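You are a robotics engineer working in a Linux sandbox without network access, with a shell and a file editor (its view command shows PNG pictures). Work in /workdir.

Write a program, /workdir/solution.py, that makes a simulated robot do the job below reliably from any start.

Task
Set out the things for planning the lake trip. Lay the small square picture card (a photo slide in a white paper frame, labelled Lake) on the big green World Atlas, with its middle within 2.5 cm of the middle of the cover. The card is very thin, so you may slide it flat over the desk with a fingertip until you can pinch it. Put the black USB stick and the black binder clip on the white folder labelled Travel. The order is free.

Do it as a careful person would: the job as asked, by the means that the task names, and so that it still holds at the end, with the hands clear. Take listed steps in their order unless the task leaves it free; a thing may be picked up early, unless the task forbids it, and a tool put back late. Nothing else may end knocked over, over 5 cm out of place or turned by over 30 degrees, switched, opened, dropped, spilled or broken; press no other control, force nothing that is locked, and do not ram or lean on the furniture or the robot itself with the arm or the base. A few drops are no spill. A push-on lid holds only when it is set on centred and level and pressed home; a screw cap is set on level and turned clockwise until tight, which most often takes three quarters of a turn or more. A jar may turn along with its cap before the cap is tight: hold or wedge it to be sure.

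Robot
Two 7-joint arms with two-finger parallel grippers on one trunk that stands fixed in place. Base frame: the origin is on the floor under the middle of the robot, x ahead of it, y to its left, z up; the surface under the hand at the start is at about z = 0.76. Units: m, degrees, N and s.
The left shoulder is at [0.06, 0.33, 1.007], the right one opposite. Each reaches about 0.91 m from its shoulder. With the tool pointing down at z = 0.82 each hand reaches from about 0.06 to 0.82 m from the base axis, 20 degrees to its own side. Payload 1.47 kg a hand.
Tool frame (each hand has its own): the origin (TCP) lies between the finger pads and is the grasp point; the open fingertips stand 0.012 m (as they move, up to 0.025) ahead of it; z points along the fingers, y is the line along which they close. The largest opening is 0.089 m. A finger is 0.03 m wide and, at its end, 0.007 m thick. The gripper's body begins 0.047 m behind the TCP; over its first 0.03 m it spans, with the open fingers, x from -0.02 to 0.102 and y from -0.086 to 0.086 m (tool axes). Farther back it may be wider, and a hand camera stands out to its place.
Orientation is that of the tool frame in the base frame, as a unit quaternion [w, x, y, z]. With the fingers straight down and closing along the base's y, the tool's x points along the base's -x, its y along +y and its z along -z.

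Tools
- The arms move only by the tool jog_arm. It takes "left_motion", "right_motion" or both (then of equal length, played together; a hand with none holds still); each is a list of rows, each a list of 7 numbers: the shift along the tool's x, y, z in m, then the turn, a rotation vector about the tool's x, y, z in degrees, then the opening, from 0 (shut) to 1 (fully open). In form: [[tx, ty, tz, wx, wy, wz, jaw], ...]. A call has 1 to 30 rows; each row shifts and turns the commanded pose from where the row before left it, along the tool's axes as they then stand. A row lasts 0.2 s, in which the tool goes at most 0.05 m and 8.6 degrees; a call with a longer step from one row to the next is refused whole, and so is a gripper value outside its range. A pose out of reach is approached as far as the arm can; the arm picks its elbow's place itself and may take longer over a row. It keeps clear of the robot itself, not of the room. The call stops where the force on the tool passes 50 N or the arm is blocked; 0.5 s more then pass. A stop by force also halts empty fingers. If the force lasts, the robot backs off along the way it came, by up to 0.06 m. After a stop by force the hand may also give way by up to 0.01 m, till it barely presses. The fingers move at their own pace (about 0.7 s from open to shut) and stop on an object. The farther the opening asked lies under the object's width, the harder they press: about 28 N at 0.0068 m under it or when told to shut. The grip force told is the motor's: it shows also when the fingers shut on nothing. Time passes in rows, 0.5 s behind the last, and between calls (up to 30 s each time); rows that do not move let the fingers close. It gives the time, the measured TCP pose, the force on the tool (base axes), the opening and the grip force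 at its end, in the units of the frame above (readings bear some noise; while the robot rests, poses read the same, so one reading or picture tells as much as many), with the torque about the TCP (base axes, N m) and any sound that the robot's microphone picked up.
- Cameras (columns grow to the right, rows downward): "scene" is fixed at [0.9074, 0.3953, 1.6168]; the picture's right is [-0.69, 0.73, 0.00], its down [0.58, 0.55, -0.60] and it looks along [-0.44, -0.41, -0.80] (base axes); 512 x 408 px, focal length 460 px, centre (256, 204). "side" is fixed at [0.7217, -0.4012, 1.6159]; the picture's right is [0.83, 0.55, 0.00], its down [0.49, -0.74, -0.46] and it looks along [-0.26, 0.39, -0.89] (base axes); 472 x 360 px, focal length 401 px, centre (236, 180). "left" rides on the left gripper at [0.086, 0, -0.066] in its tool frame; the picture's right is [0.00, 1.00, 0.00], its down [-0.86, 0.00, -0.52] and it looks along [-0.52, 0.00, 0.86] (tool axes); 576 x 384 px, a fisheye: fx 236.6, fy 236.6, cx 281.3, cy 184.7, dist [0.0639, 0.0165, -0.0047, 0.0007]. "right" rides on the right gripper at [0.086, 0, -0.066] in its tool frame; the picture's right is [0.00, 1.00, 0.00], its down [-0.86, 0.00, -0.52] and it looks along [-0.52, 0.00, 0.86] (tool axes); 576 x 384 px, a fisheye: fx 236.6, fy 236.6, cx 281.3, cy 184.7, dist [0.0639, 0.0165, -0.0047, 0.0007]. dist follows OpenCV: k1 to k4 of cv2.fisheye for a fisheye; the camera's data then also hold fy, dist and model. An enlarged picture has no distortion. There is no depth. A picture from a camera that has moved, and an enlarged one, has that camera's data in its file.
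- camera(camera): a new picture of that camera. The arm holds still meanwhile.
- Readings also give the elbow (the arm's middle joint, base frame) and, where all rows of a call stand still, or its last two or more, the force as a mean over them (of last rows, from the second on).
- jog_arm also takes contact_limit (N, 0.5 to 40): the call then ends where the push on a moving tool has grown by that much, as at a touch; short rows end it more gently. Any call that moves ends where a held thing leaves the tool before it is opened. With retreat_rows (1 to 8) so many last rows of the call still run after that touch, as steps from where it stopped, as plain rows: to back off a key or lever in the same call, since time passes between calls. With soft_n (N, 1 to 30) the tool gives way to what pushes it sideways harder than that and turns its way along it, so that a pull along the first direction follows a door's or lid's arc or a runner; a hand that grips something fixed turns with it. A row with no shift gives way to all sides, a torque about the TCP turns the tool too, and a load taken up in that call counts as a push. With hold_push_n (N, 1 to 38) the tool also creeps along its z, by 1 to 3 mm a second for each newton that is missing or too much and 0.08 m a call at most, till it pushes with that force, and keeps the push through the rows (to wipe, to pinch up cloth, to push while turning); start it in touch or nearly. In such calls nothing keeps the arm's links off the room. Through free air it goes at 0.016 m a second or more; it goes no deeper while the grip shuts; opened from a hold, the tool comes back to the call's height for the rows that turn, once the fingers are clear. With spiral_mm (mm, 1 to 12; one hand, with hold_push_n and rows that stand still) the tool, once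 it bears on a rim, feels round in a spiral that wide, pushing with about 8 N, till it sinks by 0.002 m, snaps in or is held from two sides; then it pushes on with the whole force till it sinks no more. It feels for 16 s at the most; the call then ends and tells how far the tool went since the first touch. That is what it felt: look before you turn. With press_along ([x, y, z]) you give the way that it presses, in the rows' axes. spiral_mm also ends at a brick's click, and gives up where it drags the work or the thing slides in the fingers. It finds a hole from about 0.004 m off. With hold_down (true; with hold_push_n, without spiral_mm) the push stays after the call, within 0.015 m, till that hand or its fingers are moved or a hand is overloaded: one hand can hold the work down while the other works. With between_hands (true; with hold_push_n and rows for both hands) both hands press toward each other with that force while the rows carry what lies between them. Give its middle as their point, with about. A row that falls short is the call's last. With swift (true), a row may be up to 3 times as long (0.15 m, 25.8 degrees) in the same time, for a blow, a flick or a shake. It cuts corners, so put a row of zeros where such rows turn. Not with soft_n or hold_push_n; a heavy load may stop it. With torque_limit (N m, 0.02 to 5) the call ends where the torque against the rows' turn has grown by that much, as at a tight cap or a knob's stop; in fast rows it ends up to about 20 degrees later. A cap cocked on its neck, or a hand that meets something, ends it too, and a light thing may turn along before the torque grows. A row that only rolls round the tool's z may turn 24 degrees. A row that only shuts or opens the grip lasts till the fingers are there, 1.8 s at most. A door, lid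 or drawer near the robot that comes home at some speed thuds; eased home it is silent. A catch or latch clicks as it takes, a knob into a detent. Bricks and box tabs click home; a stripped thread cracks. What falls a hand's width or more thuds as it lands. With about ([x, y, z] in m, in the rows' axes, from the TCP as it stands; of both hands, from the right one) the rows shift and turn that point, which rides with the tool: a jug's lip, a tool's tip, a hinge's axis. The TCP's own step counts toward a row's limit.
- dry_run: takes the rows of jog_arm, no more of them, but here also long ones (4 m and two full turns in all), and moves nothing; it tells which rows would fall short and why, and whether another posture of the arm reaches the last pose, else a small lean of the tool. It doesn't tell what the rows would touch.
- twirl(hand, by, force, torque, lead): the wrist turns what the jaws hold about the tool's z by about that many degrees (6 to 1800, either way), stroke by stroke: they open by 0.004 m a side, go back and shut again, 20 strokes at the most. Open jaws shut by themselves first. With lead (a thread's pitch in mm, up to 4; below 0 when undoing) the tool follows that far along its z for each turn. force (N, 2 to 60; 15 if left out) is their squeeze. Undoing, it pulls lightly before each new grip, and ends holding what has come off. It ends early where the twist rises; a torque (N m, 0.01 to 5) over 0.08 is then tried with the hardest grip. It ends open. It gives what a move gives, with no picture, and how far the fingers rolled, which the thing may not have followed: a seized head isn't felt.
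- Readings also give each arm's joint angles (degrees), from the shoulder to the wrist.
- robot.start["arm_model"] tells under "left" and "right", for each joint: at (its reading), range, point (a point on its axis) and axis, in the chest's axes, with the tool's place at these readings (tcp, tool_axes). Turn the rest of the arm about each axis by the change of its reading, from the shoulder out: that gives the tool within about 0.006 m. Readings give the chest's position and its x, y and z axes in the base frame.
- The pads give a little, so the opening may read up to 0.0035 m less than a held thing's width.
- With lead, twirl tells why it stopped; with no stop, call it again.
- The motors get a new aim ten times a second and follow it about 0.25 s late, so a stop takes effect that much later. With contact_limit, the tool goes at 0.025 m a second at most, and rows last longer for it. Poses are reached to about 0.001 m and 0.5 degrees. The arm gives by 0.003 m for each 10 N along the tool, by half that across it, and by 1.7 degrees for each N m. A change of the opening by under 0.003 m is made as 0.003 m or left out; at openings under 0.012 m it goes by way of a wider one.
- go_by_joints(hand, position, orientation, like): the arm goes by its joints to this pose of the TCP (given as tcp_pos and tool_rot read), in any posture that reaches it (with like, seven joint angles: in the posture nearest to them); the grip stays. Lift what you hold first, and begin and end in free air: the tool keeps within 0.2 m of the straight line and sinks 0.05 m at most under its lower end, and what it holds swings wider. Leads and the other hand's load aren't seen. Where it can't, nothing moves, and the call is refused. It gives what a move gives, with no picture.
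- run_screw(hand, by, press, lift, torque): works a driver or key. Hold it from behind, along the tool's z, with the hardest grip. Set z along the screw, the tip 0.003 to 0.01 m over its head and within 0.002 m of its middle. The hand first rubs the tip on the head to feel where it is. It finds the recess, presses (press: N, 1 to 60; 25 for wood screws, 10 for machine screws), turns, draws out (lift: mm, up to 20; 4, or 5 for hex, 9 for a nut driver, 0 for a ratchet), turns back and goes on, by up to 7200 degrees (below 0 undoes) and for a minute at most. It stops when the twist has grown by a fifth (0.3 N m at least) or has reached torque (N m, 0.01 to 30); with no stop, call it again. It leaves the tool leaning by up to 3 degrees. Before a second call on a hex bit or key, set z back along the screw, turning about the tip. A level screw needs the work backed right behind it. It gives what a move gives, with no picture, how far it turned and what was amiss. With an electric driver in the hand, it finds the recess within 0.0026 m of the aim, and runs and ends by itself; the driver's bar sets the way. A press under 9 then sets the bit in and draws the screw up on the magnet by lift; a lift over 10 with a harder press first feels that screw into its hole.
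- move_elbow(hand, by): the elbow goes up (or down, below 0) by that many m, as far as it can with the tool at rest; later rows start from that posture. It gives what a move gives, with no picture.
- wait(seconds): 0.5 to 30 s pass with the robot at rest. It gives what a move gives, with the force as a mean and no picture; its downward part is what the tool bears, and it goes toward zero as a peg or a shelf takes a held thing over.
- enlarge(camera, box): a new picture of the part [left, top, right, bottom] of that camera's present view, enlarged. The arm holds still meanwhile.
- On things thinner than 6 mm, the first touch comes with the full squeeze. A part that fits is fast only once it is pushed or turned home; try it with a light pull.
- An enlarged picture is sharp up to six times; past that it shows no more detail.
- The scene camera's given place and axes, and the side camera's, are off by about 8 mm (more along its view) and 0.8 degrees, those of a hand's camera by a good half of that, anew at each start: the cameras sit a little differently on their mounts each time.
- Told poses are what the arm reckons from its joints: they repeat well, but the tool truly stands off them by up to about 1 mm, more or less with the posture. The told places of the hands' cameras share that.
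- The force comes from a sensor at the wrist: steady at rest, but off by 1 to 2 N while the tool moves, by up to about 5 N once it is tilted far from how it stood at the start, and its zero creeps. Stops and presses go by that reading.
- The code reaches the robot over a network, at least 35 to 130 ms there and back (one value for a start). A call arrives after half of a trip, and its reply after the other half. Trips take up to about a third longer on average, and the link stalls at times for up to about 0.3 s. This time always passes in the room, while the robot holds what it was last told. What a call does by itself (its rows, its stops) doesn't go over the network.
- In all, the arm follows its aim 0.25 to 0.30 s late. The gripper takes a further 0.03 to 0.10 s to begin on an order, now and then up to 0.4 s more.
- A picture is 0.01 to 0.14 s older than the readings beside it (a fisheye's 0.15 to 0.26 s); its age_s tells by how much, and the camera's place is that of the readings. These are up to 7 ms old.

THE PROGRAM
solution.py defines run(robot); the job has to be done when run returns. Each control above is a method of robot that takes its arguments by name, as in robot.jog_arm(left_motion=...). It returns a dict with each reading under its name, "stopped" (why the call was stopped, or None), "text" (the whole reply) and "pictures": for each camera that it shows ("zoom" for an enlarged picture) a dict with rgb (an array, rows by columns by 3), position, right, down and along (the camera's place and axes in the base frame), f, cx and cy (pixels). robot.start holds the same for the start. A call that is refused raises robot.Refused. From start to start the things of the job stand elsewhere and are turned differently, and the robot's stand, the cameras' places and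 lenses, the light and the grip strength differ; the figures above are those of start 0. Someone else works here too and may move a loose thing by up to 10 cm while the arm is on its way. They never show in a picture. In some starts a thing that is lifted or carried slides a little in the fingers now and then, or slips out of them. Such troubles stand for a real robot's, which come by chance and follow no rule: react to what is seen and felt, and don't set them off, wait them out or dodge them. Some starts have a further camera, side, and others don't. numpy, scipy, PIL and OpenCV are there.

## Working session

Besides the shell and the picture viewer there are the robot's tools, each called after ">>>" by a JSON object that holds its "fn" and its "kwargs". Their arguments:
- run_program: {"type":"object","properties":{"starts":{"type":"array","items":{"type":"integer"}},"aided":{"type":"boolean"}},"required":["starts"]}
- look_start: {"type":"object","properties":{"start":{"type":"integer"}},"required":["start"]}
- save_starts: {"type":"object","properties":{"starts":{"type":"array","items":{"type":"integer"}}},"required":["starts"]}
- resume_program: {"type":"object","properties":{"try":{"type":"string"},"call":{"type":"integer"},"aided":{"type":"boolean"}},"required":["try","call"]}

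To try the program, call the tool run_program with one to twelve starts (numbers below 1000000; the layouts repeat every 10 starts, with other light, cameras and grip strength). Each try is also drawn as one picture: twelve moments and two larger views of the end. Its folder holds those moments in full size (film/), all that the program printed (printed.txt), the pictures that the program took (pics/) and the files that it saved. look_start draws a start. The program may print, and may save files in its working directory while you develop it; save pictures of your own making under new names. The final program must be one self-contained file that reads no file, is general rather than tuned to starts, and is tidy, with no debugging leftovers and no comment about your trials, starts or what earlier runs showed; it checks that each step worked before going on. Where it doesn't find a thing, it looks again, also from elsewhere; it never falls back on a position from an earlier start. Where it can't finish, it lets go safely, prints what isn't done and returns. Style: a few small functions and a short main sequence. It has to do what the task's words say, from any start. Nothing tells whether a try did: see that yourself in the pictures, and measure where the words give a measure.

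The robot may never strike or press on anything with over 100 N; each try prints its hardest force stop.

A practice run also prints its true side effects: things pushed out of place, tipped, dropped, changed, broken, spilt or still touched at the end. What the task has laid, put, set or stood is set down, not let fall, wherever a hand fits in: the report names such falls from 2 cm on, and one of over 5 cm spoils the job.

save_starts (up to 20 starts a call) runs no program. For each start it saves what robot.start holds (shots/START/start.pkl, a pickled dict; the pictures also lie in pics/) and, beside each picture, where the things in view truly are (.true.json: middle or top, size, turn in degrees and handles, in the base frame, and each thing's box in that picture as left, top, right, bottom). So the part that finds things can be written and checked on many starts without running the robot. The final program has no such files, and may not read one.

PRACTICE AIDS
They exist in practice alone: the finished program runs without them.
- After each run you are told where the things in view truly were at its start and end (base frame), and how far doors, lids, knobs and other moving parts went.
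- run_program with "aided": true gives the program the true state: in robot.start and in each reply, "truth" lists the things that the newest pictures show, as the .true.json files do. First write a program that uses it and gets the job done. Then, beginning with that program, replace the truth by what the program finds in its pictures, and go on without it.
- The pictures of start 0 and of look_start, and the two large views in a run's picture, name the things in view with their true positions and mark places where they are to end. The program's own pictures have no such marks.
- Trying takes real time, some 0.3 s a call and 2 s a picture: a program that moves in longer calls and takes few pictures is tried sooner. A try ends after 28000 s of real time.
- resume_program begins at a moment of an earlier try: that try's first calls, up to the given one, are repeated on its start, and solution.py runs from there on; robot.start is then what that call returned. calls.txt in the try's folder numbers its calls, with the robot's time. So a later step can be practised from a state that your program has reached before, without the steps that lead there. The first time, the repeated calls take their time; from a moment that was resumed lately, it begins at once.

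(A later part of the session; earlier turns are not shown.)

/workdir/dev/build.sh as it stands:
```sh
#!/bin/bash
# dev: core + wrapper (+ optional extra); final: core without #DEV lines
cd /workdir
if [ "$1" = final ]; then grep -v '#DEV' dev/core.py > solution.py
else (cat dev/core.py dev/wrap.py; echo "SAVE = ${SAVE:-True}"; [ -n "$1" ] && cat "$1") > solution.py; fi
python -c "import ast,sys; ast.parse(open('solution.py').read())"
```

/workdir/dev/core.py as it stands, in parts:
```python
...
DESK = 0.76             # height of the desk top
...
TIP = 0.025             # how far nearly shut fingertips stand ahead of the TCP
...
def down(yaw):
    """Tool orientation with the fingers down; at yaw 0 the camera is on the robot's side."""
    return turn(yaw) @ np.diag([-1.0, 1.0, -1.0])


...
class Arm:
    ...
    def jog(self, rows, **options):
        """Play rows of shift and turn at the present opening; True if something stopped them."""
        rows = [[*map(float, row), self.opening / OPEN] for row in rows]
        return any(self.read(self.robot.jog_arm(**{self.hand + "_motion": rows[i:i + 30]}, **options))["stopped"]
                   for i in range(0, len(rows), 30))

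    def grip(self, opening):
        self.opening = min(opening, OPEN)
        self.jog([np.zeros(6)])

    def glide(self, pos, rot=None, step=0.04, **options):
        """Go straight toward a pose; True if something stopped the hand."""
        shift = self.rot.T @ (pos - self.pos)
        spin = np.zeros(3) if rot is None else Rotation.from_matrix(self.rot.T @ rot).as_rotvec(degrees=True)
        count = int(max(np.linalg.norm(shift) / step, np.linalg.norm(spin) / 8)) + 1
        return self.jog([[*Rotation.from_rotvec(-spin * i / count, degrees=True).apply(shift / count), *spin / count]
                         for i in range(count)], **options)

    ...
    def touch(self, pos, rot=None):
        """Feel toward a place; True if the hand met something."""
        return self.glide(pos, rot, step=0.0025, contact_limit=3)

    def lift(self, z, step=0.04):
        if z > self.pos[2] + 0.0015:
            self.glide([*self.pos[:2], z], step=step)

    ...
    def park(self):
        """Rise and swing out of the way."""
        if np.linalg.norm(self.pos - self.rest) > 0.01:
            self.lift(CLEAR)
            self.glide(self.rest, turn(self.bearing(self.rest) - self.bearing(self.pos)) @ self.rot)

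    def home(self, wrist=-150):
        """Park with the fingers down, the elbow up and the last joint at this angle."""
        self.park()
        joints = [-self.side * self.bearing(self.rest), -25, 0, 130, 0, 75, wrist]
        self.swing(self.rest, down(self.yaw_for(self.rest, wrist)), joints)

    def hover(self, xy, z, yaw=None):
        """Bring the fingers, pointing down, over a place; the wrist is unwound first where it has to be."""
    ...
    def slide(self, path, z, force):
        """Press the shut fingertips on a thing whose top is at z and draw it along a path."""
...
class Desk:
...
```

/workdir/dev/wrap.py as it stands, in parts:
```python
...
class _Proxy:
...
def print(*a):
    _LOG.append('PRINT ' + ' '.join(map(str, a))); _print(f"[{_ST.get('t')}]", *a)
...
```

View /workdir/runs/013_start31/film.png

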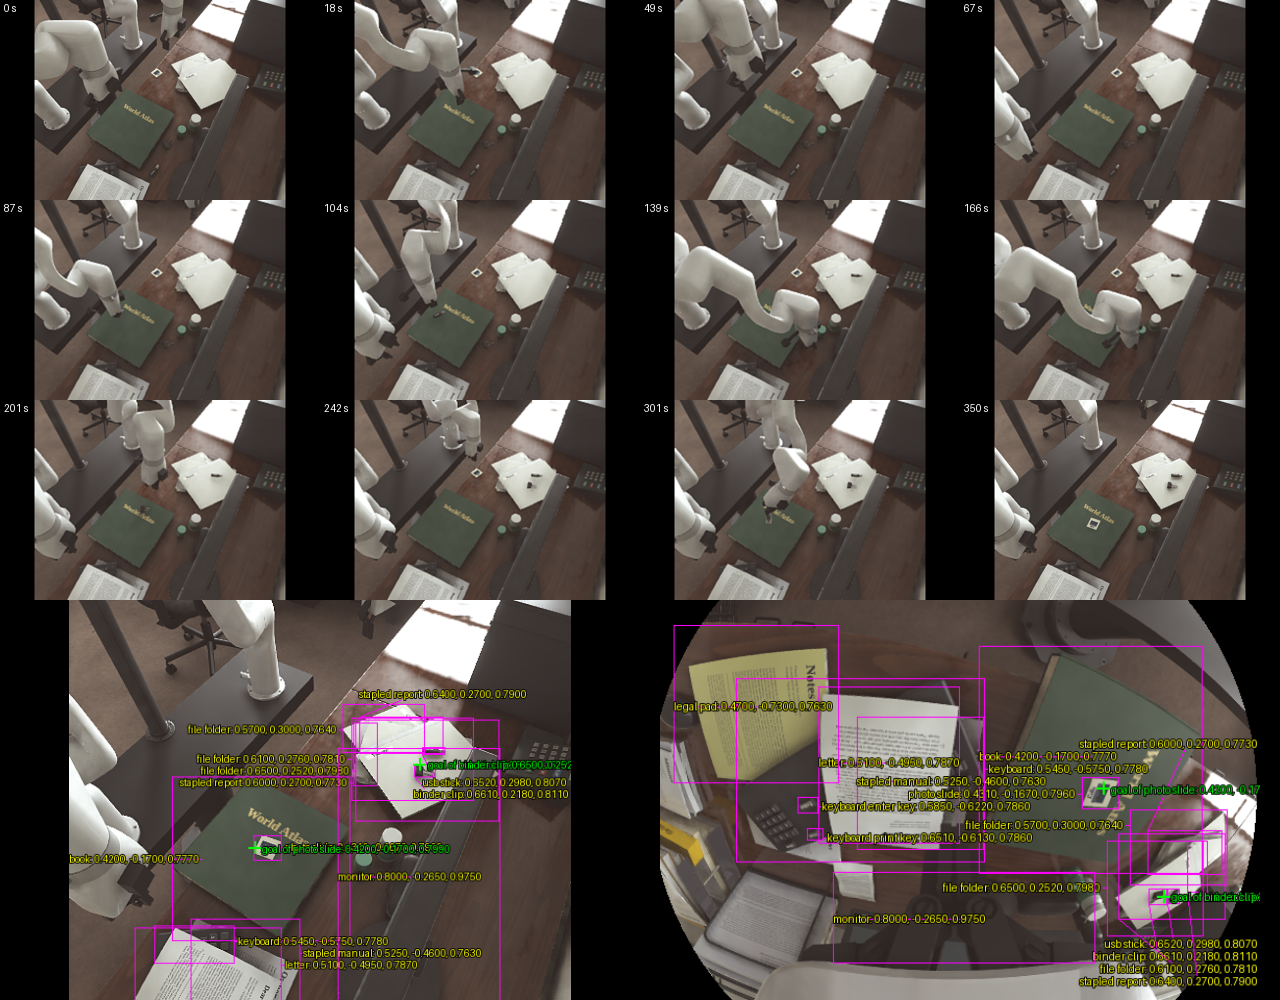

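```bash
cd /workdir; ls runs/005_start4 runs/006_start3; cut -c1-260 runs/005_start4/printed.txt | head -30; cut -c1-260 runs/005_start7/printed.txt | head -30;  cut -c1-260 runs/006_start3/printed.txt | head -30; sed -n '/def run/,$p' runs/006_start3/solution.py
```

```text
runs/005_start4:
calls.txt
film
film.png
pics
printed.txt
solution.py
t.pkl

runs/006_start3:
calls.txt
film
film.png
pics
printed.txt
solution.py
park t=1.2 right p=[ 0.4399 -0.3399  1.0298] err=[-0.1  0.1 -0.2] rot=0.3 F=[0.1 0.1 0. ] w=0.0889 g=0.0 q=[  74.  -43.  -56.  123.  -34.   85. -150.] stop=None
t [{'name': 'photo slide', 'centre': [0.342, 0.011, 0.761], 'size': [0.05, 0.05, 0.001], 'yaw': 32.0, 'tilt': 0, 'foot_top_z': [0.76, 0.761]}]
near t=3.3 left p=[0.3494 0.011  0.8099] err=[-0.6  0.  -0.1] rot=0.3 F=[ 0.1 -0.6  0.4] w=0.0 g=22.6 q=[  40.    8.    8.  136.   -2.   36. -131.] stop=None
t [{'name': 'photo slide', 'centre': [0.374, 0.019, 0.761], 'size': [0.05, 0.05, 0.001], 'yaw': 32.0, 'tilt': 0, 'foot_top_z': [0.76, 0.761]}]
near t=4.3 left p=[0.3827 0.0196 0.8099] err=[ 0.7  0.6 -0.1] rot=0.5 F=[-0.2  0.3  0.1] w=0.0 g=22.6 q=[  37.   10.    7.  133.   -2.   36. -134.] stop=None
t [{'name': 'photo slide', 'centre': [0.438, 0.035, 0.761], 'size': [0.05, 0.05, 0.001], 'yaw': 32.0, 'tilt': 0, 'foot_top_z': [0.76, 0.761]}]
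near t=5.4 left p=[0.4458 0.0345 0.8099] err=[-0.2 -0.5 -0.1] rot=0.3 F=[ 0.2 -0.1  0.6] w=0.0 g=22.9 q=[  32.   17.    5.  124.   -2.   40. -141.] stop=None
t [{'name': 'photo slide', 'centre': [0.438, 0.035, 0.761], 'size': [0.05, 0.05, 0.001], 'yaw': 32.0, 'tilt': 0, 'foot_top_z': [0.76, 0.761]}]
touch t=7.7 left p=[0.4457 0.0344 0.786 ] err=[-0.3 -0.6 21. ] rot=0.3 F=[-0.5  0.9  3.6] w=0.0 g=22.1 q=[  32.   20.    5.  125.   -3.   36. -141.] stop=stopped in row 8 (left hand): the force on the tool changed by as much as was asked; the commanded pose no
drag t=12.8 left p=[0.3311 0.0493 0.7856] err=[ 1.1 -0.7 -0.3] rot=0.3 F=[2.  0.2 5.3] w=0.0 g=22.3 q=[  36.    5.   10.  146.   -2.   29. -132.] stop=None
up t=13.6 left p=[0.3298 0.0505 0.7979] err=[-1.3  1.2 -2.7] rot=0.6 F=[0.1 0.1 0.3] w=0.0 g=23.1 q=[  36.    3.   10.  145.   -1.   32. -133.] stop=None
up t=14.6 left p=[0.3701 0.0499 0.8584] err=[ 0.3 -0.6  0.5] rot=0.3 F=[ 0.1 -0.2  0.5] w=0.0 g=22.4 q=[  34.   -1.    8.  137.   -0.   43. -138.] stop=None
t [{'name': 'photo slide', 'centre': [0.334, 0.047, 0.761], 'size': [0.05, 0.05, 0.001], 'yaw': 30.0, 'tilt': 0, 'foot_top_z': [0.76, 0.761]}]
near t=15.7 left p=[0.3419 0.0466 0.81  ] err=[-0.1 -0.4  0. ] rot=0.4 F=[0.2 0.2 0.2] w=0.0 g=22.7 q=[  35.    3.   10.  143.   -0.   34. -135.] stop=None
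t [{'name': 'photo slide', 'centre': [0.334, 0.047, 0.761], 'size': [0.05, 0.05, 0.001], 'yaw': 30.0, 'tilt': 0, 'foot_top_z': [0.76, 0.761]}]
touch t=18.1 left p=[0.3418 0.047  0.7859] err=[-0.2  0.  20.9] rot=0.4 F=[0.  0.5 0.9] w=0.0 g=21.9 q=[  35.    7.   10.  144.   -2.   30. -134.] stop=stopped in row 9 (left hand): the force on the tool changed by as much as was asked; the commanded pose now 
drag t=20.5 left p=[0.3316 0.0495 0.786 ] err=[ 1.6 -0.5  0.2] rot=0.4 F=[ 0.6 -0.9  1.6] w=0.0 g=22.6 q=[  35.    5.   10.  146.   -2.   29. -132.] stop=None
up t=21.2 left p=[0.3307 0.0501 0.7858] err=[ -0.9   0.6 -15.2] rot=0.3 F=[-0.8  0.6  2.9] w=0.0 g=21.6 q=[  35.    5.   10.  146.   -2.   29. -132.] stop=stopped in row 1 (left hand): the force on the tool passed its limit at 50 N (the readings are from after
up t=22.2 left p=[0.3706 0.0503 0.8461] err=[-0.1  0.2  0.3] rot=0.3 F=[0.  0.1 0.5] w=0.0 g=22.7 q=[  33.    1.    9.  138.   -0.   41. -138.] stop=None
t [{'name': 'photo slide', 'centre': [0.326, 0.049, 0.761], 'size': [0.05, 0.05, 0.001], 'yaw': 30.0, 'tilt': 0, 'foot_top_z': [0.76, 0.761]}]
up t=23.3 left p=[0.3705 0.051  0.9156] err=[-0.1  0.7 -0.5] rot=0.4 F=[0.6 0.1 0. ] w=0.0269 g=0.1 q=[  32.   -6.    9.  133.    1.   53. -139.] stop=None
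Traceback (most recent call last):
  File "solution.py", line 70, in run
    L.joints([P[0]+.01,P[1]+0.03,0.92],S,like=[25,45,-7,158,127,108,75])
    ~~~~~~~~^^^^^^^^^^^^^^^^^^^^^^^^^^^^^^^^^^^^^^^^^^^^^^^^^^^^^^^^^^^^
  File "solution.py", line 46, in joints
park t=1.2 right p=[ 0.4901 -0.3395  1.0298] err=[ 0.1  0.5 -0.2] rot=0.1 F=[-0.4  0.5  0. ] w=0.0889 g=0.0 q=[  91.  -46.  -67.  114.  -41.   89. -147.] stop=None
t [{'name': 'photo slide', 'centre': [0.608, 0.008, 0.761], 'size': [0.05, 0.05, 0.001], 'yaw': -6.0, 'tilt': 0, 'foot_top_z': [0.76, 0.761]}]
near t=4.2 left p=[0.6169 0.0076 0.8106] err=[ 0.9 -0.4  0.6] rot=0.3 F=[-0.4  0.3  0. ] w=0.0 g=21.6 q=[  28.   44.    3.   80.   -2.   57. -148.] stop=None
t [{'name': 'photo slide', 'centre': [0.608, 0.008, 0.761], 'size': [0.05, 0.05, 0.001], 'yaw': -6.0, 'tilt': 0, 'foot_top_z': [0.76, 0.761]}]
touch t=6.6 left p=[0.6156 0.0083 0.7855] err=[-0.4  0.3 20.5] rot=0.3 F=[-0.3  0.1  0.5] w=0.0 g=22.0 q=[  29.   45.    2.   82.   -1.   53. -149.] stop=stopped in row 9 (left hand): the force on the tool changed by as much as was asked; the commanded pose no
drag t=14.6 left p=[0.3802 0.0503 0.7855] err=[0.2 0.3 0.2] rot=0.3 F=[1.7 0.  4.7] w=0.0 g=20.5 q=[  34.   11.    7.  138.   -3.   31. -137.] stop=None
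up t=15.5 left p=[0.3784 0.051  0.7992] err=[-1.8  0.7 -1.3] rot=0.5 F=[0.3 0.3 0.2] w=0.0 g=21.4 q=[  34.    8.    8.  138.   -2.   34. -138.] stop=None
up t=17.3 left p=[0.4188 0.05   0.8573] err=[ 0.4 -1.  -1.9] rot=0.3 F=[0.  0.3 0.2] w=0.0 g=21.8 q=[  31.    6.    7.  129.   -1.   45. -141.] stop=None
t [{'name': 'photo slide', 'centre': [0.394, 0.043, 0.761], 'size': [0.05, 0.05, 0.001], 'yaw': -5.0, 'tilt': 0, 'foot_top_z': [0.76, 0.761]}]
near t=18.3 left p=[0.4019 0.0433 0.8098] err=[-0.1  0.3 -0.2] rot=0.2 F=[0.1 0.  0.3] w=0.0 g=22.0 q=[  32.   10.    8.  133.   -2.   36. -138.] stop=None
t [{'name': 'photo slide', 'centre': [0.394, 0.043, 0.761], 'size': [0.05, 0.05, 0.001], 'yaw': -5.0, 'tilt': 0, 'foot_top_z': [0.76, 0.761]}]
touch t=20.7 left p=[0.4024 0.0429 0.7859] err=[ 0.4 -0.1 20.9] rot=0.1 F=[-1.3  1.3  5. ] w=0.0 g=22.0 q=[  32.   14.    8.  134.   -3.   33. -137.] stop=stopped in row 9 (left hand): the force on the tool changed by as much as was asked; the commanded pose n
drag t=23.3 left p=[0.3814 0.0487 0.7854] err=[ 1.4 -1.3 -0.3] rot=0.5 F=[1.9 0.2 5.1] w=0.0 g=20.5 q=[  33.   11.    8.  138.   -3.   31. -136.] stop=None
up t=24.1 left p=[0.3792 0.0497 0.798 ] err=[-2.2  1.  -2.4] rot=0.5 F=[ 0.2 -0.2  0.4] w=0.0 g=22.1 q=[  32.    9.    9.  138.   -2.   34. -138.] stop=None
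up t=25.1 left p=[0.4201 0.0501 0.8575] err=[ 0.9  0.4 -0.5] rot=0.5 F=[ 0.  -0.1  0.6] w=0.0 g=22.0 q=[  30.    6.    8.  129.   -1.   45. -141.] stop=None
t [{'name': 'photo slide', 'centre': [0.375, 0.048, 0.761], 'size': [0.05, 0.05, 0.001], 'yaw': -5.0, 'tilt': 0, 'foot_top_z': [0.76, 0.761]}]
near t=26.1 left p=[0.3832 0.0488 0.81  ] err=[0.2 0.8 0. ] rot=0.4 F=[-0.3  0.1  0.2] w=0.0 g=21.7 q=[  31.    8.   10.  137.   -3.   36. -137.] stop=None
t [{'name': 'photo slide', 'centre': [0.375, 0.048, 0.761], 'size': [0.05, 0.05, 0.001], 'yaw': -5.0, 'tilt': 0, 'foot_top_z': [0.76, 0.761]}]
touch t=28.5 left p=[0.3833 0.0478 0.7858] err=[ 0.3 -0.2 20.8] rot=0.3 F=[0.  0.  0.7] w=0.0 g=21.3 q=[  31.   11.   10.  137.   -4.   32. -136.] stop=stopped in row 9 (left hand): the force on the tool changed by as much as was asked; the commanded pose now 
drag t=31.0 left p=[0.3805 0.0492 0.7857] err=[ 0.5 -0.8  0.1] rot=0.3 F=[-0.6  0.4  1.1] w=0.0 g=21.8 q=[  31.   11.   10.  138.   -3.   31. -136.] stop=stopped in row 1 (left hand): the force on the tool passed its limit at 50 N (the readings are from after 
up t=31.8 left p=[0.381  0.0487 0.8012] err=[ 0.5 -0.5  0.5] rot=0.4 F=[-0.2  0.1  0. ] w=0.0 g=21.7 q=[  31.    9.   10.  138.   -2.   34. -137.] stop=None
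up t=32.9 left p=[0.4215 0.0487 0.861 ] err=[ 0.5  0.  -0.2] rot=0.4 F=[-0.2  0.   0. ] w=0.0 g=22.1 q=[  28.    6.   10.  128.   -2.   45. -141.] stop=None
t [{'name': 'photo slide', 'centre': [0.375, 0.048, 0.761], 'size': [0.05, 0.05, 0.001], 'yaw': -4.0, 'tilt': 0, 'foot_top_z': [0.76, 0.761]}]
near t=34.8 left p=[0.3832 0.0481 0.8107] err=[0.2 0.1 0.7] rot=0.4 F=[0.  0.1 0.3] w=0.0 g=22.5 q=[  30.    8.   11.  136.   -3.   36. -136.] stop=None
t [{'name': 'photo slide', 'centre': [0.375, 0.048, 0.761], 'size': [0.05, 0.05, 0.001], 'yaw': -4.0, 'tilt': 0, 'foot_top_z': [0.76, 0.761]}]
touch t=37.1 left p=[0.3828 0.0485 0.7858] err=[-0.2  0.5 20.8] rot=0.3 F=[-0.4  0.3  1.3] w=0.0 g=21.8 q=[  30.   11.   11.  138.   -4.   31. -136.] stop=stopped in row 9 (left hand): the force on the tool changed by as much as was asked; the commanded pose n
drag t=39.3 left p=[0.3806 0.0492 0.7856] err=[ 0.6 -0.8  0. ] rot=0.4 F=[ 1.3 -0.8  4.6] w=0.0 g=21.3 q=[  30.   11.   11.  138.   -4.   31. -136.] stop=None
up t=40.0 left p=[0.3788 0.0508 0.7981] err=[-1.8  1.6 -2.5] rot=0.5 F=[0.  0.1 0.1] w=0.0 g=22.1 q=[  30.    9.   11.  138.   -3.   34. -137.] stop=None
up t=41.0 left p=[0.4189 0.0511 0.8588] err=[0.1 0.3 0.7] rot=0.3 F=[-0.1 -0.2  0.1] w=0.0 g=21.6 q=[  27.    6.   11.  129.   -2.   45. -140.] stop=None
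t [{'name': 'photo slide', 'centre': [0.375, 0.047, 0.761], 'size': [0.05, 0.05, 0.001], 'yaw': -5.0, 'tilt': 0, 'foot_top_z': [0.76, 0.761]}]
5 0.008 0 z 0.7859 0.7856 finger [-25.   37.4] card [-21.  33.] 2.0 rel 0.094 [-0.4  0.9  4.8] [ 0.9 -1.5  5.9] [None, None, None]
5 0.008 0 z 0.7856 0.7855 finger [-71.8   5.4] card [-64.   4.] 1.0 rel 0.03 [-2.6  2.5  6.3] [2.1 0.4 5.4] [None, None, None]
5 0.008 0 z 0.7858 0.7856 finger [-21.1   2.3] card [-19.   2.] -1.0 rel 0.011 [-1.7  1.5  5.3] [2.3 0.1 5.6] [None, None, None]
5 0.008 0 z 0.7857 0.7857 finger [-2.   0.2] card [-3.  0.] 0.0 rel 0.008 [-1.6  1.8  5.3] [1.3 0.3 3.5] [None, None, None]
3 0.008 0 z 0.7856 0.7858 finger [81.8  0.6] card [58. -1.] -1.0 rel 0.066 [-0.2  0.6  2.7] [-0.6  0.3  2.2] [None, None, None]
3 0.008 0 z 0.7857 0.7857 finger [-47.2   2.2] card [-33.   0.] -1.0 rel 0.033 [-1.4  1.2  4.1] [0.9 1.4 3.7] [None, None, None]
3 0.008 0 z 0.7858 0.7856 finger [-26.2   2.1] card [-20.   2.] 0.0 rel 0.013 [-1.2  1.3  4.3] [1.1 0.3 2.4] [None, None, None]
3 0.008 0 z 0.786 0.7857 finger [-3.9 -1.1] card [-2. -1.] 1.0 rel 0.011 [-1.   1.   3.9] [0.9 0.3 3.4] [None, None, None]
2 0.008 0 z 0.786 0.7849 finger [78.8 -0.4] card [29. -1.] -1.0 rel 0.04 [0.1 0.4 2.3] [ 0.   0.4 -0.4] [None, None, None]
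2 0.008 0 z 0.786 0.7857 finger [-20.9   2.4] card [-12.   1.] 0.0 rel 0.028 [0.  0.1 2.6] [0.4 0.9 0.7] [None, None, None]
2 0.008 0 z 0.7858 0.7859 finger [-20.8   0.5] card [-12.   0.] 0.0 rel 0.016 [-1.3  1.4  4.1] [1.1 0.9 2.1] [None, None, None]
2 0.008 0 z 0.7858 0.7858 finger [-8.9  0.9] card [-5.  0.] 0.0 rel 0.011 [-0.6  0.7  2.4] [-1.1  1.3  5.5] [None, None, None]
3 0.016 0 z 0.7858 0.7843 finger [78.2  0.8] card [39. -1.] -1.0 rel 0.05 [0.3 0.1 3.4] [-0.3  0.6  1.4] [None, None, None]
3 0.016 0 z 0.7859 0.7858 finger [-27.9   1. ] card [-16.   0.] 1.0 rel 0.034 [-1.4  0.8  4. ] [1.1 0.2 3. ] [None, None, None]
3 0.016 0 z 0.7858 0.7858 finger [-27.8   0.7] card [-18.  -1.] 0.0 rel 0.016 [-1.4  1.   4.5] [0.2 0.2 0. ] [None, 'stopped in row 2 (left hand): the force on the tool passed its limit a', None]
3 0.016 0 z 0.7858 0.7857 finger [-7.8  3.6] card [-3.  1.] 1.0 rel 0.013 [-1.   1.6  4.4] [1.1 1.  2.8] [None, None, None]
3 0.008 90 z 0.7859 0.7856 finger [75.6  1.4] card [54.  0.] -1.0 rel 0.067 [0.2 0.4 3.2] [-1.4 -0.1  2.8] [None, None, None]
3 0.008 90 z 0.7858 0.7856 finger [-46.8   0.8] card [-35.   0.] -1.0 rel 0.032 [-1.3  1.2  3.7] [0.8 0.2 3.8] [None, None, None]
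3 0.008 90 z 0.7859 0.7856 finger [-24.2   1.2] card [-20.   1.] 1.0 rel 0.012 [-0.9  1.3  3.9] [1.6 0.3 3.9] [None, None, None]
3 0.008 90 z 0.786 0.7859 finger [-2.9  0.8] card [-2.  0.] 0.0 rel 0.01 [-1.7  0.1  3.8] [1.1 0.1 2.6] [None, None, None]
5 0.008 90 z 0.7858 0.7856 finger [78.2  0.6] card [71.  0.] 1.0 rel 0.081 [-2.3  2.2  6.6] [-2.3 -0.2  4.9] [None, None, None]
5 0.008 90 z 0.7861 0.7855 finger [-59.9   2. ] card [-51.   1.] 1.0 rel 0.03 [-2.1  1.9  6.2] [1.5 1.5 4.1] [None, None, None]
5 0.008 90 z 0.7857 0.7856 finger [-22.8  -0.9] card [-20.  -1.] 0.0 rel 0.01 [-2.1  2.   6.7] [2.1 0.1 4. ] [None, None, None]
5 0.008 90 z 0.7858 0.7857 finger [-0.3 -0.1] card [ 0. -1.] 0.0 rel 0.01 [-2.   2.1  6.6] [0.7 0.1 3.3] [None, None, None]
3 0.004 90 z 0.7858 0.7858 finger [78.   2.3] card [73.  2.] 1.0 rel 0.083 [-0.7  1.3  3.9] [-1.4  0.3  2.4] [None, None, None]
3 0.004 90 z 0.7858 0.7859 finger [-65.5   0.4] card [-58.  -1.] -1.0 rel 0.025 [0.2 0.7 3.2] [-0.8  1.2  3. ] [None, None, None]
3 0.004 90 z 0.7858 0.7855 finger [-17.2   0.7] card [-15.   1.] 0.0 rel 0.01 [-1.1  1.3  3.7] [1.3 0.4 3.1] [None, None, None]
3 0.004 90 z 0.7858 0.7858 finger [-1.  -1.8] card [-1. -2.] 0.0 rel 0.009 [-1.1  1.7  4.1] [-0.2  1.1  2.4] [None, None, None]
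def run(robot):
    w=W(robot); L=Arm(w,'left'); Rr=Arm(w,'right')
    L.say=lambda *a:None
    def card():
        r=w.call('camera',camera='left'); t=w.truth('photo slide'); return np.array(t[0]['centre']),t[0]['yaw']
    bp=np.array(w.truth('book')[0]['centre']); edge=bp[0]-0.105; y=bp[1]+0.27
    cp,ya=card()
    L.move([cp[0]+.008,cp[1],0.81],down(0),jaw=0); w.call('wait',seconds=2)
    for F,step,yaw in[(5,.008,0),(3,.008,0),(2,.008,0),(3,.016,0),(3,.008,90),(5,.008,90),(3,.004,90)]:
      for tx in(edge+0.09,edge+.02,edge+.007,edge+.008):
        cp,ya=card(); off=0.009
        L.move([cp[0]+off,cp[1],0.795],down(yaw),jaw=0)
        r0=L.move([cp[0]+off,cp[1],0.765],down(yaw),contact_limit=2,step=0.002); z0=L.p[2]; p0=L.p
        r1=w.call('jog_arm',left_motion=[[0]*7]*3,hold_push_n=F); f1=L.get('ft_force')
        r2=L.move([tx+off,y,L.p[2]],down(yaw),hold_push_n=F,step=step); f2=L.get('ft_force'); p1=L.p
        r3=L.move(L.p+[0.0,0,0.015],down(yaw))
        c2,y2=card()
        print(F,step,yaw,'z',z0,p1[2],'finger',(p1-p0)[:2]*1000,'card',(c2-cp)[:2]*1000,y2-ya,'rel',round(c2[0]-edge,4),f1,f2,[r['stopped'] and r['stopped'][:70] for r in(r1,r2,r3)])
```

```bash
cd /workdir; for s in 31 34 38; do sed -n '/feel_edge<draw_to_edge/,/lift<pinch/p' runs/013_start$s/log.txt | cut -c1-130; done; cat > dev/x1.py <<'E'

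def run(robot):
    robot = _Proxy(robot); desk = Desk(robot); arm = desk.left
    desk.right.park(); arm.home()
    def card():
        r = robot.camera(camera='left'); return np.array(_ST['truth']['photo slide']['centre'][:2])
    card(); card()
    book = np.array([t for t in robot.start['truth'] if t['name'] == 'book'][0]['centre'][:2])
    for t in robot.start['truth']:
        if t['name'] == 'photo slide': _ST['truth'].setdefault('photo slide', t)
    edge = book[0] - 0.105; y = book[1] + 0.26
    arm.grip(0)
    for k in range(3):
        c = card(); arm.hover(c + [0.009, 0], 0.81, 0)
    c = card(); arm.slide(np.array([c, [edge + 0.02, y]]) + [0.009, 0], DESK, 7)
    for opening, force in (0, 7), (0.008, 7), (0, 4), (0.008, 4):
        arm.grip(opening)
        c = card(); arm.glide([c[0] + 0.010, c[1], 0.797], down(0))
        arm.touch([c[0] + 0.010, c[1], DESK + TIP - 0.008]); p0 = arm.pos.copy()
        arm.jog([np.zeros(6)] * 3, hold_push_n=force); stops = 0
        for k in range(24):
            goal = [edge + 0.019 + 0.004 * (k % 2), y + 0.01 * (k // 2 % 2)]
            stops += arm.glide([*goal, arm.pos[2]], step=0.004, hold_push_n=force)
        arm.lift(arm.pos[2] + 0.012, step=0.003)
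        print(opening, force, 'stops', stops, 'finger', arm.pos - p0, 'card', card() - c)
    open('log.txt', 'w').write('\n'.join(_LOG) + '\n')
E
SAVE=False dev/build.sh dev/x1.py
```

```text
140 t=246.4 L feel_edge<draw_to_edge p=[0.2907 0.2626 0.7779] F=[ 0.   0.  -0.5] w=0.0 q=[18, -20, -2, 175, -1, 26, -163]
141 t=247.8 L lift<hover p=[0.2907 0.2613 0.9303] F=[ 0.1 -0.1  0.3] w=0.0 q=[18, -47, -1, 161, -1, 66, -163]
142 t=249.8 L move<hover p=[0.3489 0.184  0.9289] F=[-0.3  0.2  0. ] w=0.0 q=[22, -26, 4, 148, 2, 58, -155]
143 t=255.0 L move<hover p=[0.3491 0.1807 0.8353] F=[-0.2  0.1 -0.2] w=0.0 q=[23, -15, 5, 156, 2, 38, -154]
   LOC pic27 Lake slide score=0.93 xy=[0.3404 0.1812] z=0.760 yaw=75 ERR=[0.4 0.2] 0
146 t=261.3 L touch<slide p=[0.3498 0.1807 0.7858] F=[-0.1  0.3  0.5] w=0.0 q=[23, -5, 5, 158, 1, 27, -154] STOP stopped in row 23
147 t=262.5 L slide<draw_to_edge<advance_to_atlas p=[0.35   0.1805 0.7856] F=[-3.8  2.  10.4] w=0.0 q=[23, -5, 5, 158, 1, 27, -154
148 t=269.1 L slide<draw_to_edge p=[0.3506 0.0643 0.7853] F=[-0.1  3.   6.8] w=0.0 q=[30, 6, 12, 145, -2, 29, -136]
149 t=270.0 L slide<draw_to_edge p=[0.3505 0.0602 0.7854] F=[-0.5  3.5  7.1] w=0.0 q=[30, 6, 12, 144, -3, 29, -135]
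150 t=271.8 L slide<draw_to_edge p=[0.3309 0.0571 0.7854] F=[2.5 0.5 6. ] w=0.0 q=[31, 4, 14, 147, -2, 28, -133]
151 t=273.4 L lift<slide p=[0.329  0.0588 0.7938] F=[-0.2  0.1 -0.2] w=0.0 q=[31, 3, 14, 147, -2, 30, -134]
152 t=274.4 L move<hover p=[0.3307 0.0594 0.8344] F=[-0.4  0.5 -0.5] w=0.0 q=[31, -4, 14, 146, 2, 38, -136]
   LOC pic28 Lake slide score=0.93 xy=[0.3211 0.0618] z=0.760 yaw=73 ERR=[0.1 0.8] -1
155 t=276.4 L move<hover p=[0.3303 0.0624 0.8353] F=[-0.1  0.1 -0.2] w=0.0 q=[31, -4, 14, 146, 2, 39, -136]
   LOC pic29 Lake slide score=0.93 xy=[0.3208 0.0618] z=0.760 yaw=73 ERR=[-0.2  0.8] -1
158 t=278.8 L lift<pinch p=[0.3297 0.0621 0.93  ] F=[ 0.4  0.6 -0.1] w=0.0 q=[32, -15, 13, 138, 4, 56, -138]
133 t=238.2 L feel_edge<draw_to_edge p=[0.29   0.092  0.7774] F=[0.1 0.2 0.6] w=0.0 q=[-7, -4, 54, 157, 8, 25, -140]
134 t=239.6 L lift<hover p=[0.29   0.0901 0.93  ] F=[ 0.1 -0.1  0.5] w=0.0 q=[3, -32, 40, 146, 22, 62, -153]
135 t=241.0 L move<hover p=[0.3527 0.0121 0.9306] F=[0.3 0.3 0.3] w=0.0 q=[-5, -8, 51, 128, 7, 57, -138]
136 t=245.4 L move<hover p=[0.3512 0.0121 0.8344] F=[0.  0.2 0.1] w=0.0 q=[-3, 8, 51, 135, -9, 40, -125]
   LOC pic27 Lake slide score=0.93 xy=[0.3428 0.012 ] z=0.760 yaw=32 ERR=[0.8 1. ] 0
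139 t=251.4 L touch<slide p=[0.3515 0.0125 0.7857] F=[0.2 0.3 0.5] w=0.0 q=[-1, 17, 47, 136, -23, 34, -116] STOP stopped in row 21
140 t=252.7 L slide<draw_to_edge<advance_to_atlas p=[0.3515 0.0124 0.7855] F=[-1.9  2.8  8.3] w=0.0 q=[-1, 17, 47, 136, -23, 34, -
141 t=253.5 L slide<draw_to_edge p=[0.3518 0.0093 0.7859] F=[0.2 1.9 5.2] w=0.0 q=[0, 18, 47, 135, -24, 35, -115]
142 t=255.3 L slide<draw_to_edge p=[0.3311 0.0078 0.7855] F=[2.5 0.6 6.7] w=0.0 q=[0, 15, 48, 138, -22, 33, -114]
143 t=256.9 L lift<slide p=[0.3282 0.0091 0.7945] F=[0.2 0.1 0.3] w=0.0 q=[-2, 13, 51, 139, -19, 34, -116]
144 t=257.9 L move<hover p=[0.332  0.01   0.8351] F=[0.2 0.5 0.5] w=0.0 q=[-7, 5, 56, 137, -7, 40, -125]
   LOC pic28 Lake slide score=0.93 xy=[0.3219 0.0077] z=0.760 yaw=31 ERR=[0.9 0.7] -1
147 t=260.3 L lift<pinch p=[0.3315 0.0095 0.9304] F=[0.5 0.4 0.4] w=0.0 q=[-6, -12, 54, 130, 11, 57, -139]
134 t=231.5 L feel_edge<draw_to_edge p=[0.3404 0.0871 0.7787] F=[ 0.5 -0.2 -0.3] w=0.0 q=[-9, 6, 49, 149, -10, 28, -132]
135 t=233.0 L lift<hover p=[0.3397 0.0872 0.9294] F=[ 0.7 -0.4  0. ] w=0.0 q=[-4, -22, 42, 140, 18, 59, -154]
136 t=234.4 L move<hover p=[0.4111 0.007  0.9296] F=[ 0.   0.3 -0.4] w=0.0 q=[-8, 6, 52, 118, -6, 58, -133]
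137 t=238.8 L move<hover p=[0.4103 0.0073 0.8351] F=[ 0.3 -0.3  0. ] w=0.0 q=[-5, 18, 49, 125, -19, 44, -124]
   LOC pic28 Lake slide score=0.92 xy=[0.4019 0.008 ] z=0.760 yaw=27 ERR=[-0.1  0. ] 0
140 t=245.1 L touch<slide p=[0.4112 0.0073 0.7857] F=[-0.4  0.5  2.8] w=0.0 q=[0, 25, 43, 126, -27, 38, -118] STOP stopped in row 
141 t=246.4 L slide<draw_to_edge<advance_to_atlas p=[0.4115 0.0069 0.7855] F=[-0.6  1.7  7.9] w=0.0 q=[0, 25, 43, 126, -27, 38, -1
142 t=247.2 L slide<draw_to_edge p=[0.4114 0.007  0.7855] F=[ 0.8 -0.8  4.9] w=0.0 q=[0, 25, 43, 126, -27, 38, -118]
143 t=249.7 L slide<draw_to_edge p=[0.3812 0.0082 0.7853] F=[ 3.  -0.2  6.1] w=0.0 q=[-1, 21, 45, 132, -26, 35, -116]
144 t=251.3 L lift<slide p=[0.3777 0.0093 0.7937] F=[ 0.1 -0.3 -0.5] w=0.0 q=[-2, 19, 47, 132, -24, 36, -118]
145 t=252.3 L move<hover p=[0.381  0.0077 0.8346] F=[ 0.4 -0.1 -0.3] w=0.0 q=[-6, 14, 51, 130, -16, 43, -123]
   LOC pic29 Lake slide score=0.92 xy=[0.3699 0.009 ] z=0.760 yaw=27 ERR=[-0.1  0. ] 0
148 t=254.9 L lift<pinch p=[0.381  0.0077 0.9302] F=[ 0.4  0.  -0.3] w=0.0 q=[-11, 0, 56, 124, 1, 57, -135]
```

>>> {"fn": "run_program", "kwargs": {"starts": [3,4,7,2], "aided": true}}

```text
start 3: the program ran to its end; ended at 159 s after 142 calls; force stops 7, the hardest at 52 N; side effects: none; picture: runs/014_start3/film.png
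truly, at the start (base frame, m): photo slide middle [0.48, 0.011, 0.761], turned -13.0 degrees; book middle [0.47, -0.22, 0.777], turned -90.0 degrees; usb stick middle [0.668, -0.306, 0.764], turned 67.0 degrees; file folder middle [0.7, 0.202, 0.798], turned 58.0 degrees; binder clip middle [0.672, -0.205, 0.768], turned -32.0 degrees; lid middle [0.725, -0.07, 0.844], turned -90.0 degrees; stapled report middle [0.65, 0.22, 0.773], turned -70.0 degrees; file folder middle [0.66, 0.226, 0.781], turned 14.0 degrees; file folder middle [0.62, 0.25, 0.764], turned -30.0 degrees; letter middle [0.56, -0.545, 0.787], its own corners [[0.423, -0.468, 0.79], [0.451, -0.655, 0.77], [0.697, -0.622, 0.789], [0.668, -0.435, 0.766]], 100% lying open; stapled report middle [0.69, 0.22, 0.79], turned -30.0 degrees; stapled manual middle [0.575, -0.51, 0.763], turned -82.0 degrees; vitamin bottle middle [0.725, -0.07, 0.804], turned -90.0 degrees; lid middle [0.69, -0.13, 0.799], turned -90.0 degrees; balm jar middle [0.69, -0.13, 0.781], turned -90.0 degrees; lid middle [0.82, -0.01, 0.879], turned -90.0 degrees
truly, at the end (base frame, m): photo slide middle [0.38, 0.05, 0.761], turned -14.0 degrees; book middle [0.47, -0.22, 0.777], turned -90.0 degrees; usb stick middle [0.668, -0.306, 0.764], turned 67.0 degrees; file folder middle [0.7, 0.202, 0.798], turned 58.0 degrees; binder clip middle [0.672, -0.205, 0.768], turned -32.0 degrees; file folder middle [0.62, 0.25, 0.764], turned -30.0 degrees; stapled report middle [0.65, 0.22, 0.773], turned -70.0 degrees; letter middle [0.56, -0.545, 0.787], its own corners [[0.423, -0.468, 0.79], [0.451, -0.655, 0.77], [0.697, -0.622, 0.789], [0.668, -0.435, 0.766]], 100% lying open; file folder middle [0.66, 0.226, 0.781], turned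 14.0 degrees; keyboard tray middle [0.562, -0.193, 0.663], slid to 0.0 (shut 0.0, open 0.28); stapled manual middle [0.575, -0.51, 0.763], turned -82.0 degrees; stapled report middle [0.69, 0.22, 0.79], turned -30.0 degrees; lid middle [0.69, -0.13, 0.799], turned -90.0 degrees; balm jar middle [0.69, -0.13, 0.781], turned -90.0 degrees; vitamin bottle middle [0.725, -0.07, 0.804], turned -90.0 degrees; lid middle [0.725, -0.07, 0.844], turned -90.0 degrees
truly, parts that move: computer backup key slides from 0 (shut) to 3 (open) mm: -0 at the start, -0 to -0 on the way, -0 at the end; keyboard enter key slides from 0 (shut) to 3 (open) mm: -0 at the start, -0 to -0 on the way, -0 at the end; computer power key slides from 0 (shut) to 3 (open) mm: -0 at the start, -0 to -0 on the way, -0 at the end; keyboard tray slides from 0 (shut) to 280 (open) mm: 0 at the start, 0 to 0 on the way, 0 at the end
[62.2] 0 7 stops 0 finger [-0.0131  0.0135  0.0074] card [-0.012  0.012]
[94.4] 0.008 7 stops 0 finger [-0.0006  0.0021  0.0074] card [0.001 0.   ]
[126.7] 0 4 stops 5 finger [ 0.0005 -0.0023  0.0103] card [0.002 0.001]
[158.6] 0.008 4 stops 2 finger [-0.0029 -0.0005  0.0098] card [ 0.    -0.002]

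start 4: the program ran to its end; ended at 166 s after 144 calls; force stops 3, the hardest at 50 N; side effects: none; picture: runs/014_start4/film.png
truly, at the start (base frame, m): photo slide middle [0.342, 0.011, 0.761], turned 32.0 degrees; book middle [0.42, -0.22, 0.777], turned -90.0 degrees; usb stick middle [0.62, -0.373, 0.764], turned -175.0 degrees; file folder middle [0.65, 0.202, 0.798], turned 58.0 degrees; binder clip middle [0.623, -0.282, 0.768], turned -156.0 degrees; lid middle [0.675, -0.07, 0.844], turned -90.0 degrees; stapled report middle [0.6, 0.22, 0.773], turned -70.0 degrees; file folder middle [0.61, 0.226, 0.781], turned 14.0 degrees; file folder middle [0.57, 0.25, 0.764], turned -30.0 degrees; lid middle [0.64, -0.13, 0.799], turned -90.0 degrees; stapled report middle [0.64, 0.22, 0.79], turned -30.0 degrees; monitor middle [0.8, -0.315, 0.975], turned -88.0 degrees; vitamin bottle middle [0.675, -0.07, 0.804], turned -90.0 degrees; letter middle [0.51, -0.545, 0.787], its own corners [[0.373, -0.468, 0.79], [0.401, -0.655, 0.77], [0.647, -0.622, 0.789], [0.618, -0.435, 0.766]], 100% lying open; stapled manual middle [0.525, -0.51, 0.763], turned -82.0 degrees; balm jar middle [0.64, -0.13, 0.781], turned -90.0 degrees
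truly, at the end (base frame, m): photo slide middle [0.328, 0.05, 0.761], turned 31.0 degrees; book middle [0.42, -0.22, 0.777], turned -90.0 degrees; usb stick middle [0.62, -0.373, 0.764], turned -175.0 degrees; file folder middle [0.65, 0.202, 0.798], turned 58.0 degrees; binder clip middle [0.623, -0.282, 0.768], turned -156.0 degrees; letter middle [0.51, -0.545, 0.787], its own corners [[0.373, -0.468, 0.79], [0.401, -0.655, 0.77], [0.647, -0.622, 0.789], [0.618, -0.435, 0.766]], 100% lying open; file folder middle [0.57, 0.25, 0.764], turned -30.0 degrees; stapled manual middle [0.525, -0.51, 0.763], turned -82.0 degrees; stapled report middle [0.6, 0.22, 0.773], turned -70.0 degrees; file folder middle [0.61, 0.226, 0.781], turned 14.0 degrees; keyboard tray middle [0.512, -0.193, 0.663], slid to 0.0 (shut 0.0, open 0.28); stapled report middle [0.64, 0.22, 0.79], turned -30.0 degrees; keyboard middle [0.545, -0.625, 0.778], turned -52.0 degrees; lid middle [0.64, -0.13, 0.799], turned -90.0 degrees; balm jar middle [0.64, -0.13, 0.781], turned -90.0 degrees; vitamin bottle middle [0.675, -0.07, 0.804], turned -90.0 degrees
truly, parts that move: keyboard enter key slides from 0 (shut) to 3 (open) mm: -0 at the start, -0 to -0 on the way, -0 at the end; computer eject key slides from 0 (shut) to 3 (open) mm: -0 at the start, -0 to -0 on the way, -0 at the end; computer backup key slides from 0 (shut) to 3 (open) mm: -0 at the start, -0 to -0 on the way, -0 at the end; computer power key slides from 0 (shut) to 3 (open) mm: -0 at the start, -0 to -0 on the way, -0 at the end; disc tray slides from 0 (shut) to 140 (open) mm: 0 at the start, 0 to 0 on the way, 0 at the end; keyboard print key slides from 0 (shut) to 3 (open) mm: -0 at the start, -0 to -0 on the way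, -0 at the end; keyboard tray slides from 0 (shut) to 280 (open) mm: 0 at the start, 0 to 0 on the way, 0 at the end
[69.2] 0 7 stops 0 finger [-0.0098  0.0147  0.0086] card [-0.006  0.01 ]
[101.9] 0.008 7 stops 0 finger [-0.0045  0.0049  0.0085] card [-0.004  0.002]
[133.7] 0 4 stops 1 finger [0.0009 0.0003 0.0101] card [ 0.003 -0.004]
[165.6] 0.008 4 stops 2 finger [-0.0029  0.0046  0.0096] card [-0.002  0.004]

start 7: the program crashed; ended at 21 s after 14 calls; force stops 0; side effects: none; picture: runs/014_start7/film.png
truly, at the start (base frame, m): photo slide middle [0.608, 0.008, 0.761], turned -6.0 degrees; book middle [0.47, -0.22, 0.777], turned -90.0 degrees; usb stick middle [0.709, -0.266, 0.764], turned 78.0 degrees; file folder middle [0.7, 0.202, 0.798], turned 58.0 degrees; binder clip middle [0.672, -0.193, 0.768], turned -124.0 degrees; stapled report middle [0.65, 0.22, 0.773], turned -70.0 degrees; file folder middle [0.66, 0.226, 0.781], turned 14.0 degrees; file folder middle [0.62, 0.25, 0.764], turned -30.0 degrees; stapled report middle [0.69, 0.22, 0.79], turned -30.0 degrees; lid middle [0.725, -0.07, 0.844], turned -90.0 degrees; lid middle [0.69, -0.13, 0.799], turned -90.0 degrees; balm jar middle [0.69, -0.13, 0.781], turned -90.0 degrees; monitor middle [0.85, -0.315, 0.975], turned -88.0 degrees; stapled manual middle [0.575, -0.51, 0.763], turned -82.0 degrees; vitamin bottle middle [0.725, -0.07, 0.804], turned -90.0 degrees; letter middle [0.56, -0.545, 0.787], its own corners [[0.423, -0.468, 0.79], [0.451, -0.655, 0.77], [0.697, -0.622, 0.789], [0.668, -0.435, 0.766]], 100% lying open
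truly, at the end (base frame, m): photo slide middle [0.658, -0.046, 0.761], turned -5.0 degrees; book middle [0.47, -0.22, 0.777], turned -90.0 degrees; usb stick middle [0.709, -0.266, 0.764], turned 78.0 degrees; file folder middle [0.7, 0.202, 0.798], turned 58.0 degrees; binder clip middle [0.672, -0.193, 0.768], turned -124.0 degrees; lid middle [0.725, -0.07, 0.844], turned -90.0 degrees; vitamin bottle middle [0.725, -0.07, 0.804], turned -90.0 degrees; lid middle [0.69, -0.13, 0.799], turned -90.0 degrees; lid middle [0.82, -0.01, 0.879], turned -90.0 degrees; balm jar middle [0.69, -0.13, 0.781], turned -90.0 degrees; ink bottle middle [0.82, -0.01, 0.821], turned -90.0 degrees; glasses case middle [0.8, -0.13, 0.78], turned -80.0 degrees; stapled report middle [0.69, 0.22, 0.79], turned -30.0 degrees; stapled report middle [0.65, 0.22, 0.773], turned -70.0 degrees; file folder middle [0.66, 0.226, 0.781], turned 14.0 degrees; letter middle [0.56, -0.545, 0.787], its own corners [[0.423, -0.468, 0.79], [0.451, -0.655, 0.77], [0.697, -0.622, 0.789], [0.668, -0.435, 0.766]], 100% lying open
truly, parts that move: computer eject key slides from 0 (shut) to 3 (open) mm: -0 at the start, -0 to -0 on the way, -0 at the end; computer backup key slides from 0 (shut) to 3 (open) mm: -0 at the start, -0 to -0 on the way, -0 at the end; computer power key slides from 0 (shut) to 3 (open) mm: -0 at the start, -0 to -0 on the way, -0 at the end; disc tray slides from 0 (shut) to 140 (open) mm: 0 at the start, 0 to 0 on the way, 0 at the end; keyboard enter key slides from 0 (shut) to 3 (open) mm: -0 at the start, -0 to -0 on the way, -0 at the end
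Traceback (most recent call last):
  File "solution.py", line 760, in run
    c = card(); arm.hover(c + [0.009, 0], 0.81, 0)
                ~~~~~~~~~^^^^^^^^^^^^^^^^^^^^^^^^^
  File "solution.py", line 356, in hover
    self.move([*xy, max(z, CLEAR)], down(yaw))
    ~~~~~~~~~^^^^^^^^^^^^^^^^^^^^^^^^^^^^^^^^^
  File "solution.py", line 303, in move
    raise Failed(f"the {self.hand} hand can't reach {np.round(pos, 2)}")
<run_path>.Failed: the left hand can't reach [ 0.67 -0.05  0.93]

start 2: the program ran to its end; ended at 164 s after 144 calls; force stops 4, the hardest at 50 N; side effects: none; picture: runs/014_start2/film.png
truly, at the start (base frame, m): photo slide middle [0.496, 0.021, 0.761], turned 60.0 degrees; book middle [0.42, -0.22, 0.777], turned -90.0 degrees; usb stick middle [0.617, -0.356, 0.764], turned 153.0 degrees; file folder middle [0.65, 0.202, 0.798], turned 58.0 degrees; binder clip middle [0.608, -0.253, 0.768], turned -23.0 degrees; monitor middle [0.8, -0.315, 0.975], turned -88.0 degrees; lid middle [0.64, -0.13, 0.799], turned -90.0 degrees; stapled manual middle [0.525, -0.51, 0.763], turned -82.0 degrees; letter middle [0.51, -0.545, 0.787], its own corners [[0.373, -0.468, 0.79], [0.401, -0.655, 0.77], [0.647, -0.622, 0.789], [0.618, -0.435, 0.766]], 100% lying open; balm jar middle [0.64, -0.13, 0.781], turned -90.0 degrees; monitor power key middle [0.761, -0.542, 0.863], slid to -0.0 (shut 0.0, open 0.003); file folder middle [0.61, 0.226, 0.781], turned 14.0 degrees; stapled report middle [0.6, 0.22, 0.773], turned -70.0 degrees; lid middle [0.675, -0.07, 0.844], turned -90.0 degrees; file folder middle [0.57, 0.25, 0.764], turned -30.0 degrees; stapled report middle [0.64, 0.22, 0.79], turned -30.0 degrees
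truly, at the end (base frame, m): photo slide middle [0.328, 0.041, 0.761], turned 60.0 degrees; book middle [0.42, -0.22, 0.777], turned -90.0 degrees; usb stick middle [0.617, -0.356, 0.764], turned 153.0 degrees; file folder middle [0.65, 0.202, 0.798], turned 58.0 degrees; binder clip middle [0.608, -0.253, 0.768], turned -23.0 degrees; letter middle [0.51, -0.545, 0.787], its own corners [[0.373, -0.468, 0.79], [0.401, -0.655, 0.77], [0.647, -0.622, 0.789], [0.618, -0.435, 0.766]], 100% lying open; file folder middle [0.57, 0.25, 0.764], turned -30.0 degrees; stapled manual middle [0.525, -0.51, 0.763], turned -82.0 degrees; stapled report middle [0.6, 0.22, 0.773], turned -70.0 degrees; file folder middle [0.61, 0.226, 0.781], turned 14.0 degrees; keyboard tray middle [0.512, -0.193, 0.663], slid to 0.0 (shut 0.0, open 0.28); stapled report middle [0.64, 0.22, 0.79], turned -30.0 degrees; lid middle [0.64, -0.13, 0.799], turned -90.0 degrees; balm jar middle [0.64, -0.13, 0.781], turned -90.0 degrees; keyboard middle [0.545, -0.625, 0.778], turned -52.0 degrees; vitamin bottle middle [0.675, -0.07, 0.804], turned -90.0 degrees
truly, parts that move: monitor power key slides from 0 (shut) to 3 (open) mm: -0 at the start, -0 to -0 on the way, -0 at the end; computer eject key slides from 0 (shut) to 3 (open) mm: -0 at the start, -0 to -0 on the way, -0 at the end; computer backup key slides from 0 (shut) to 3 (open) mm: -0 at the start, -0 to -0 on the way, -0 at the end; computer power key slides from 0 (shut) to 3 (open) mm: -0 at the start, -0 to -0 on the way, -0 at the end; disc tray slides from 0 (shut) to 140 (open) mm: 0 at the start, 0 to 0 on the way, 0 at the end; keyboard enter key slides from 0 (shut) to 3 (open) mm: -0 at the start, -0 to -0 on the way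, -0 at the end; keyboard print key slides from 0 (shut) to 3 (open) mm: -0 at the start, -0 to -0 on the way, -0 at the end; keyboard tray slides from 0 (shut) to 280 (open) mm: 0 at the start, 0 to 0 on the way, 0 at the end
[69.3] 0 7 stops 0 finger [-0.0118  0.0148  0.0087] card [-0.01   0.012]
[101.0] 0.008 7 stops 0 finger [-0.0009  0.002   0.0083] card [-0.001  0.001]
[132.8] 0 4 stops 2 finger [ 0.002  -0.002   0.0104] card [ 0.004 -0.006]
[164.3] 0.008 4 stops 2 finger [-0.0027  0.0043  0.0107] card [-0.003 -0.005]
```

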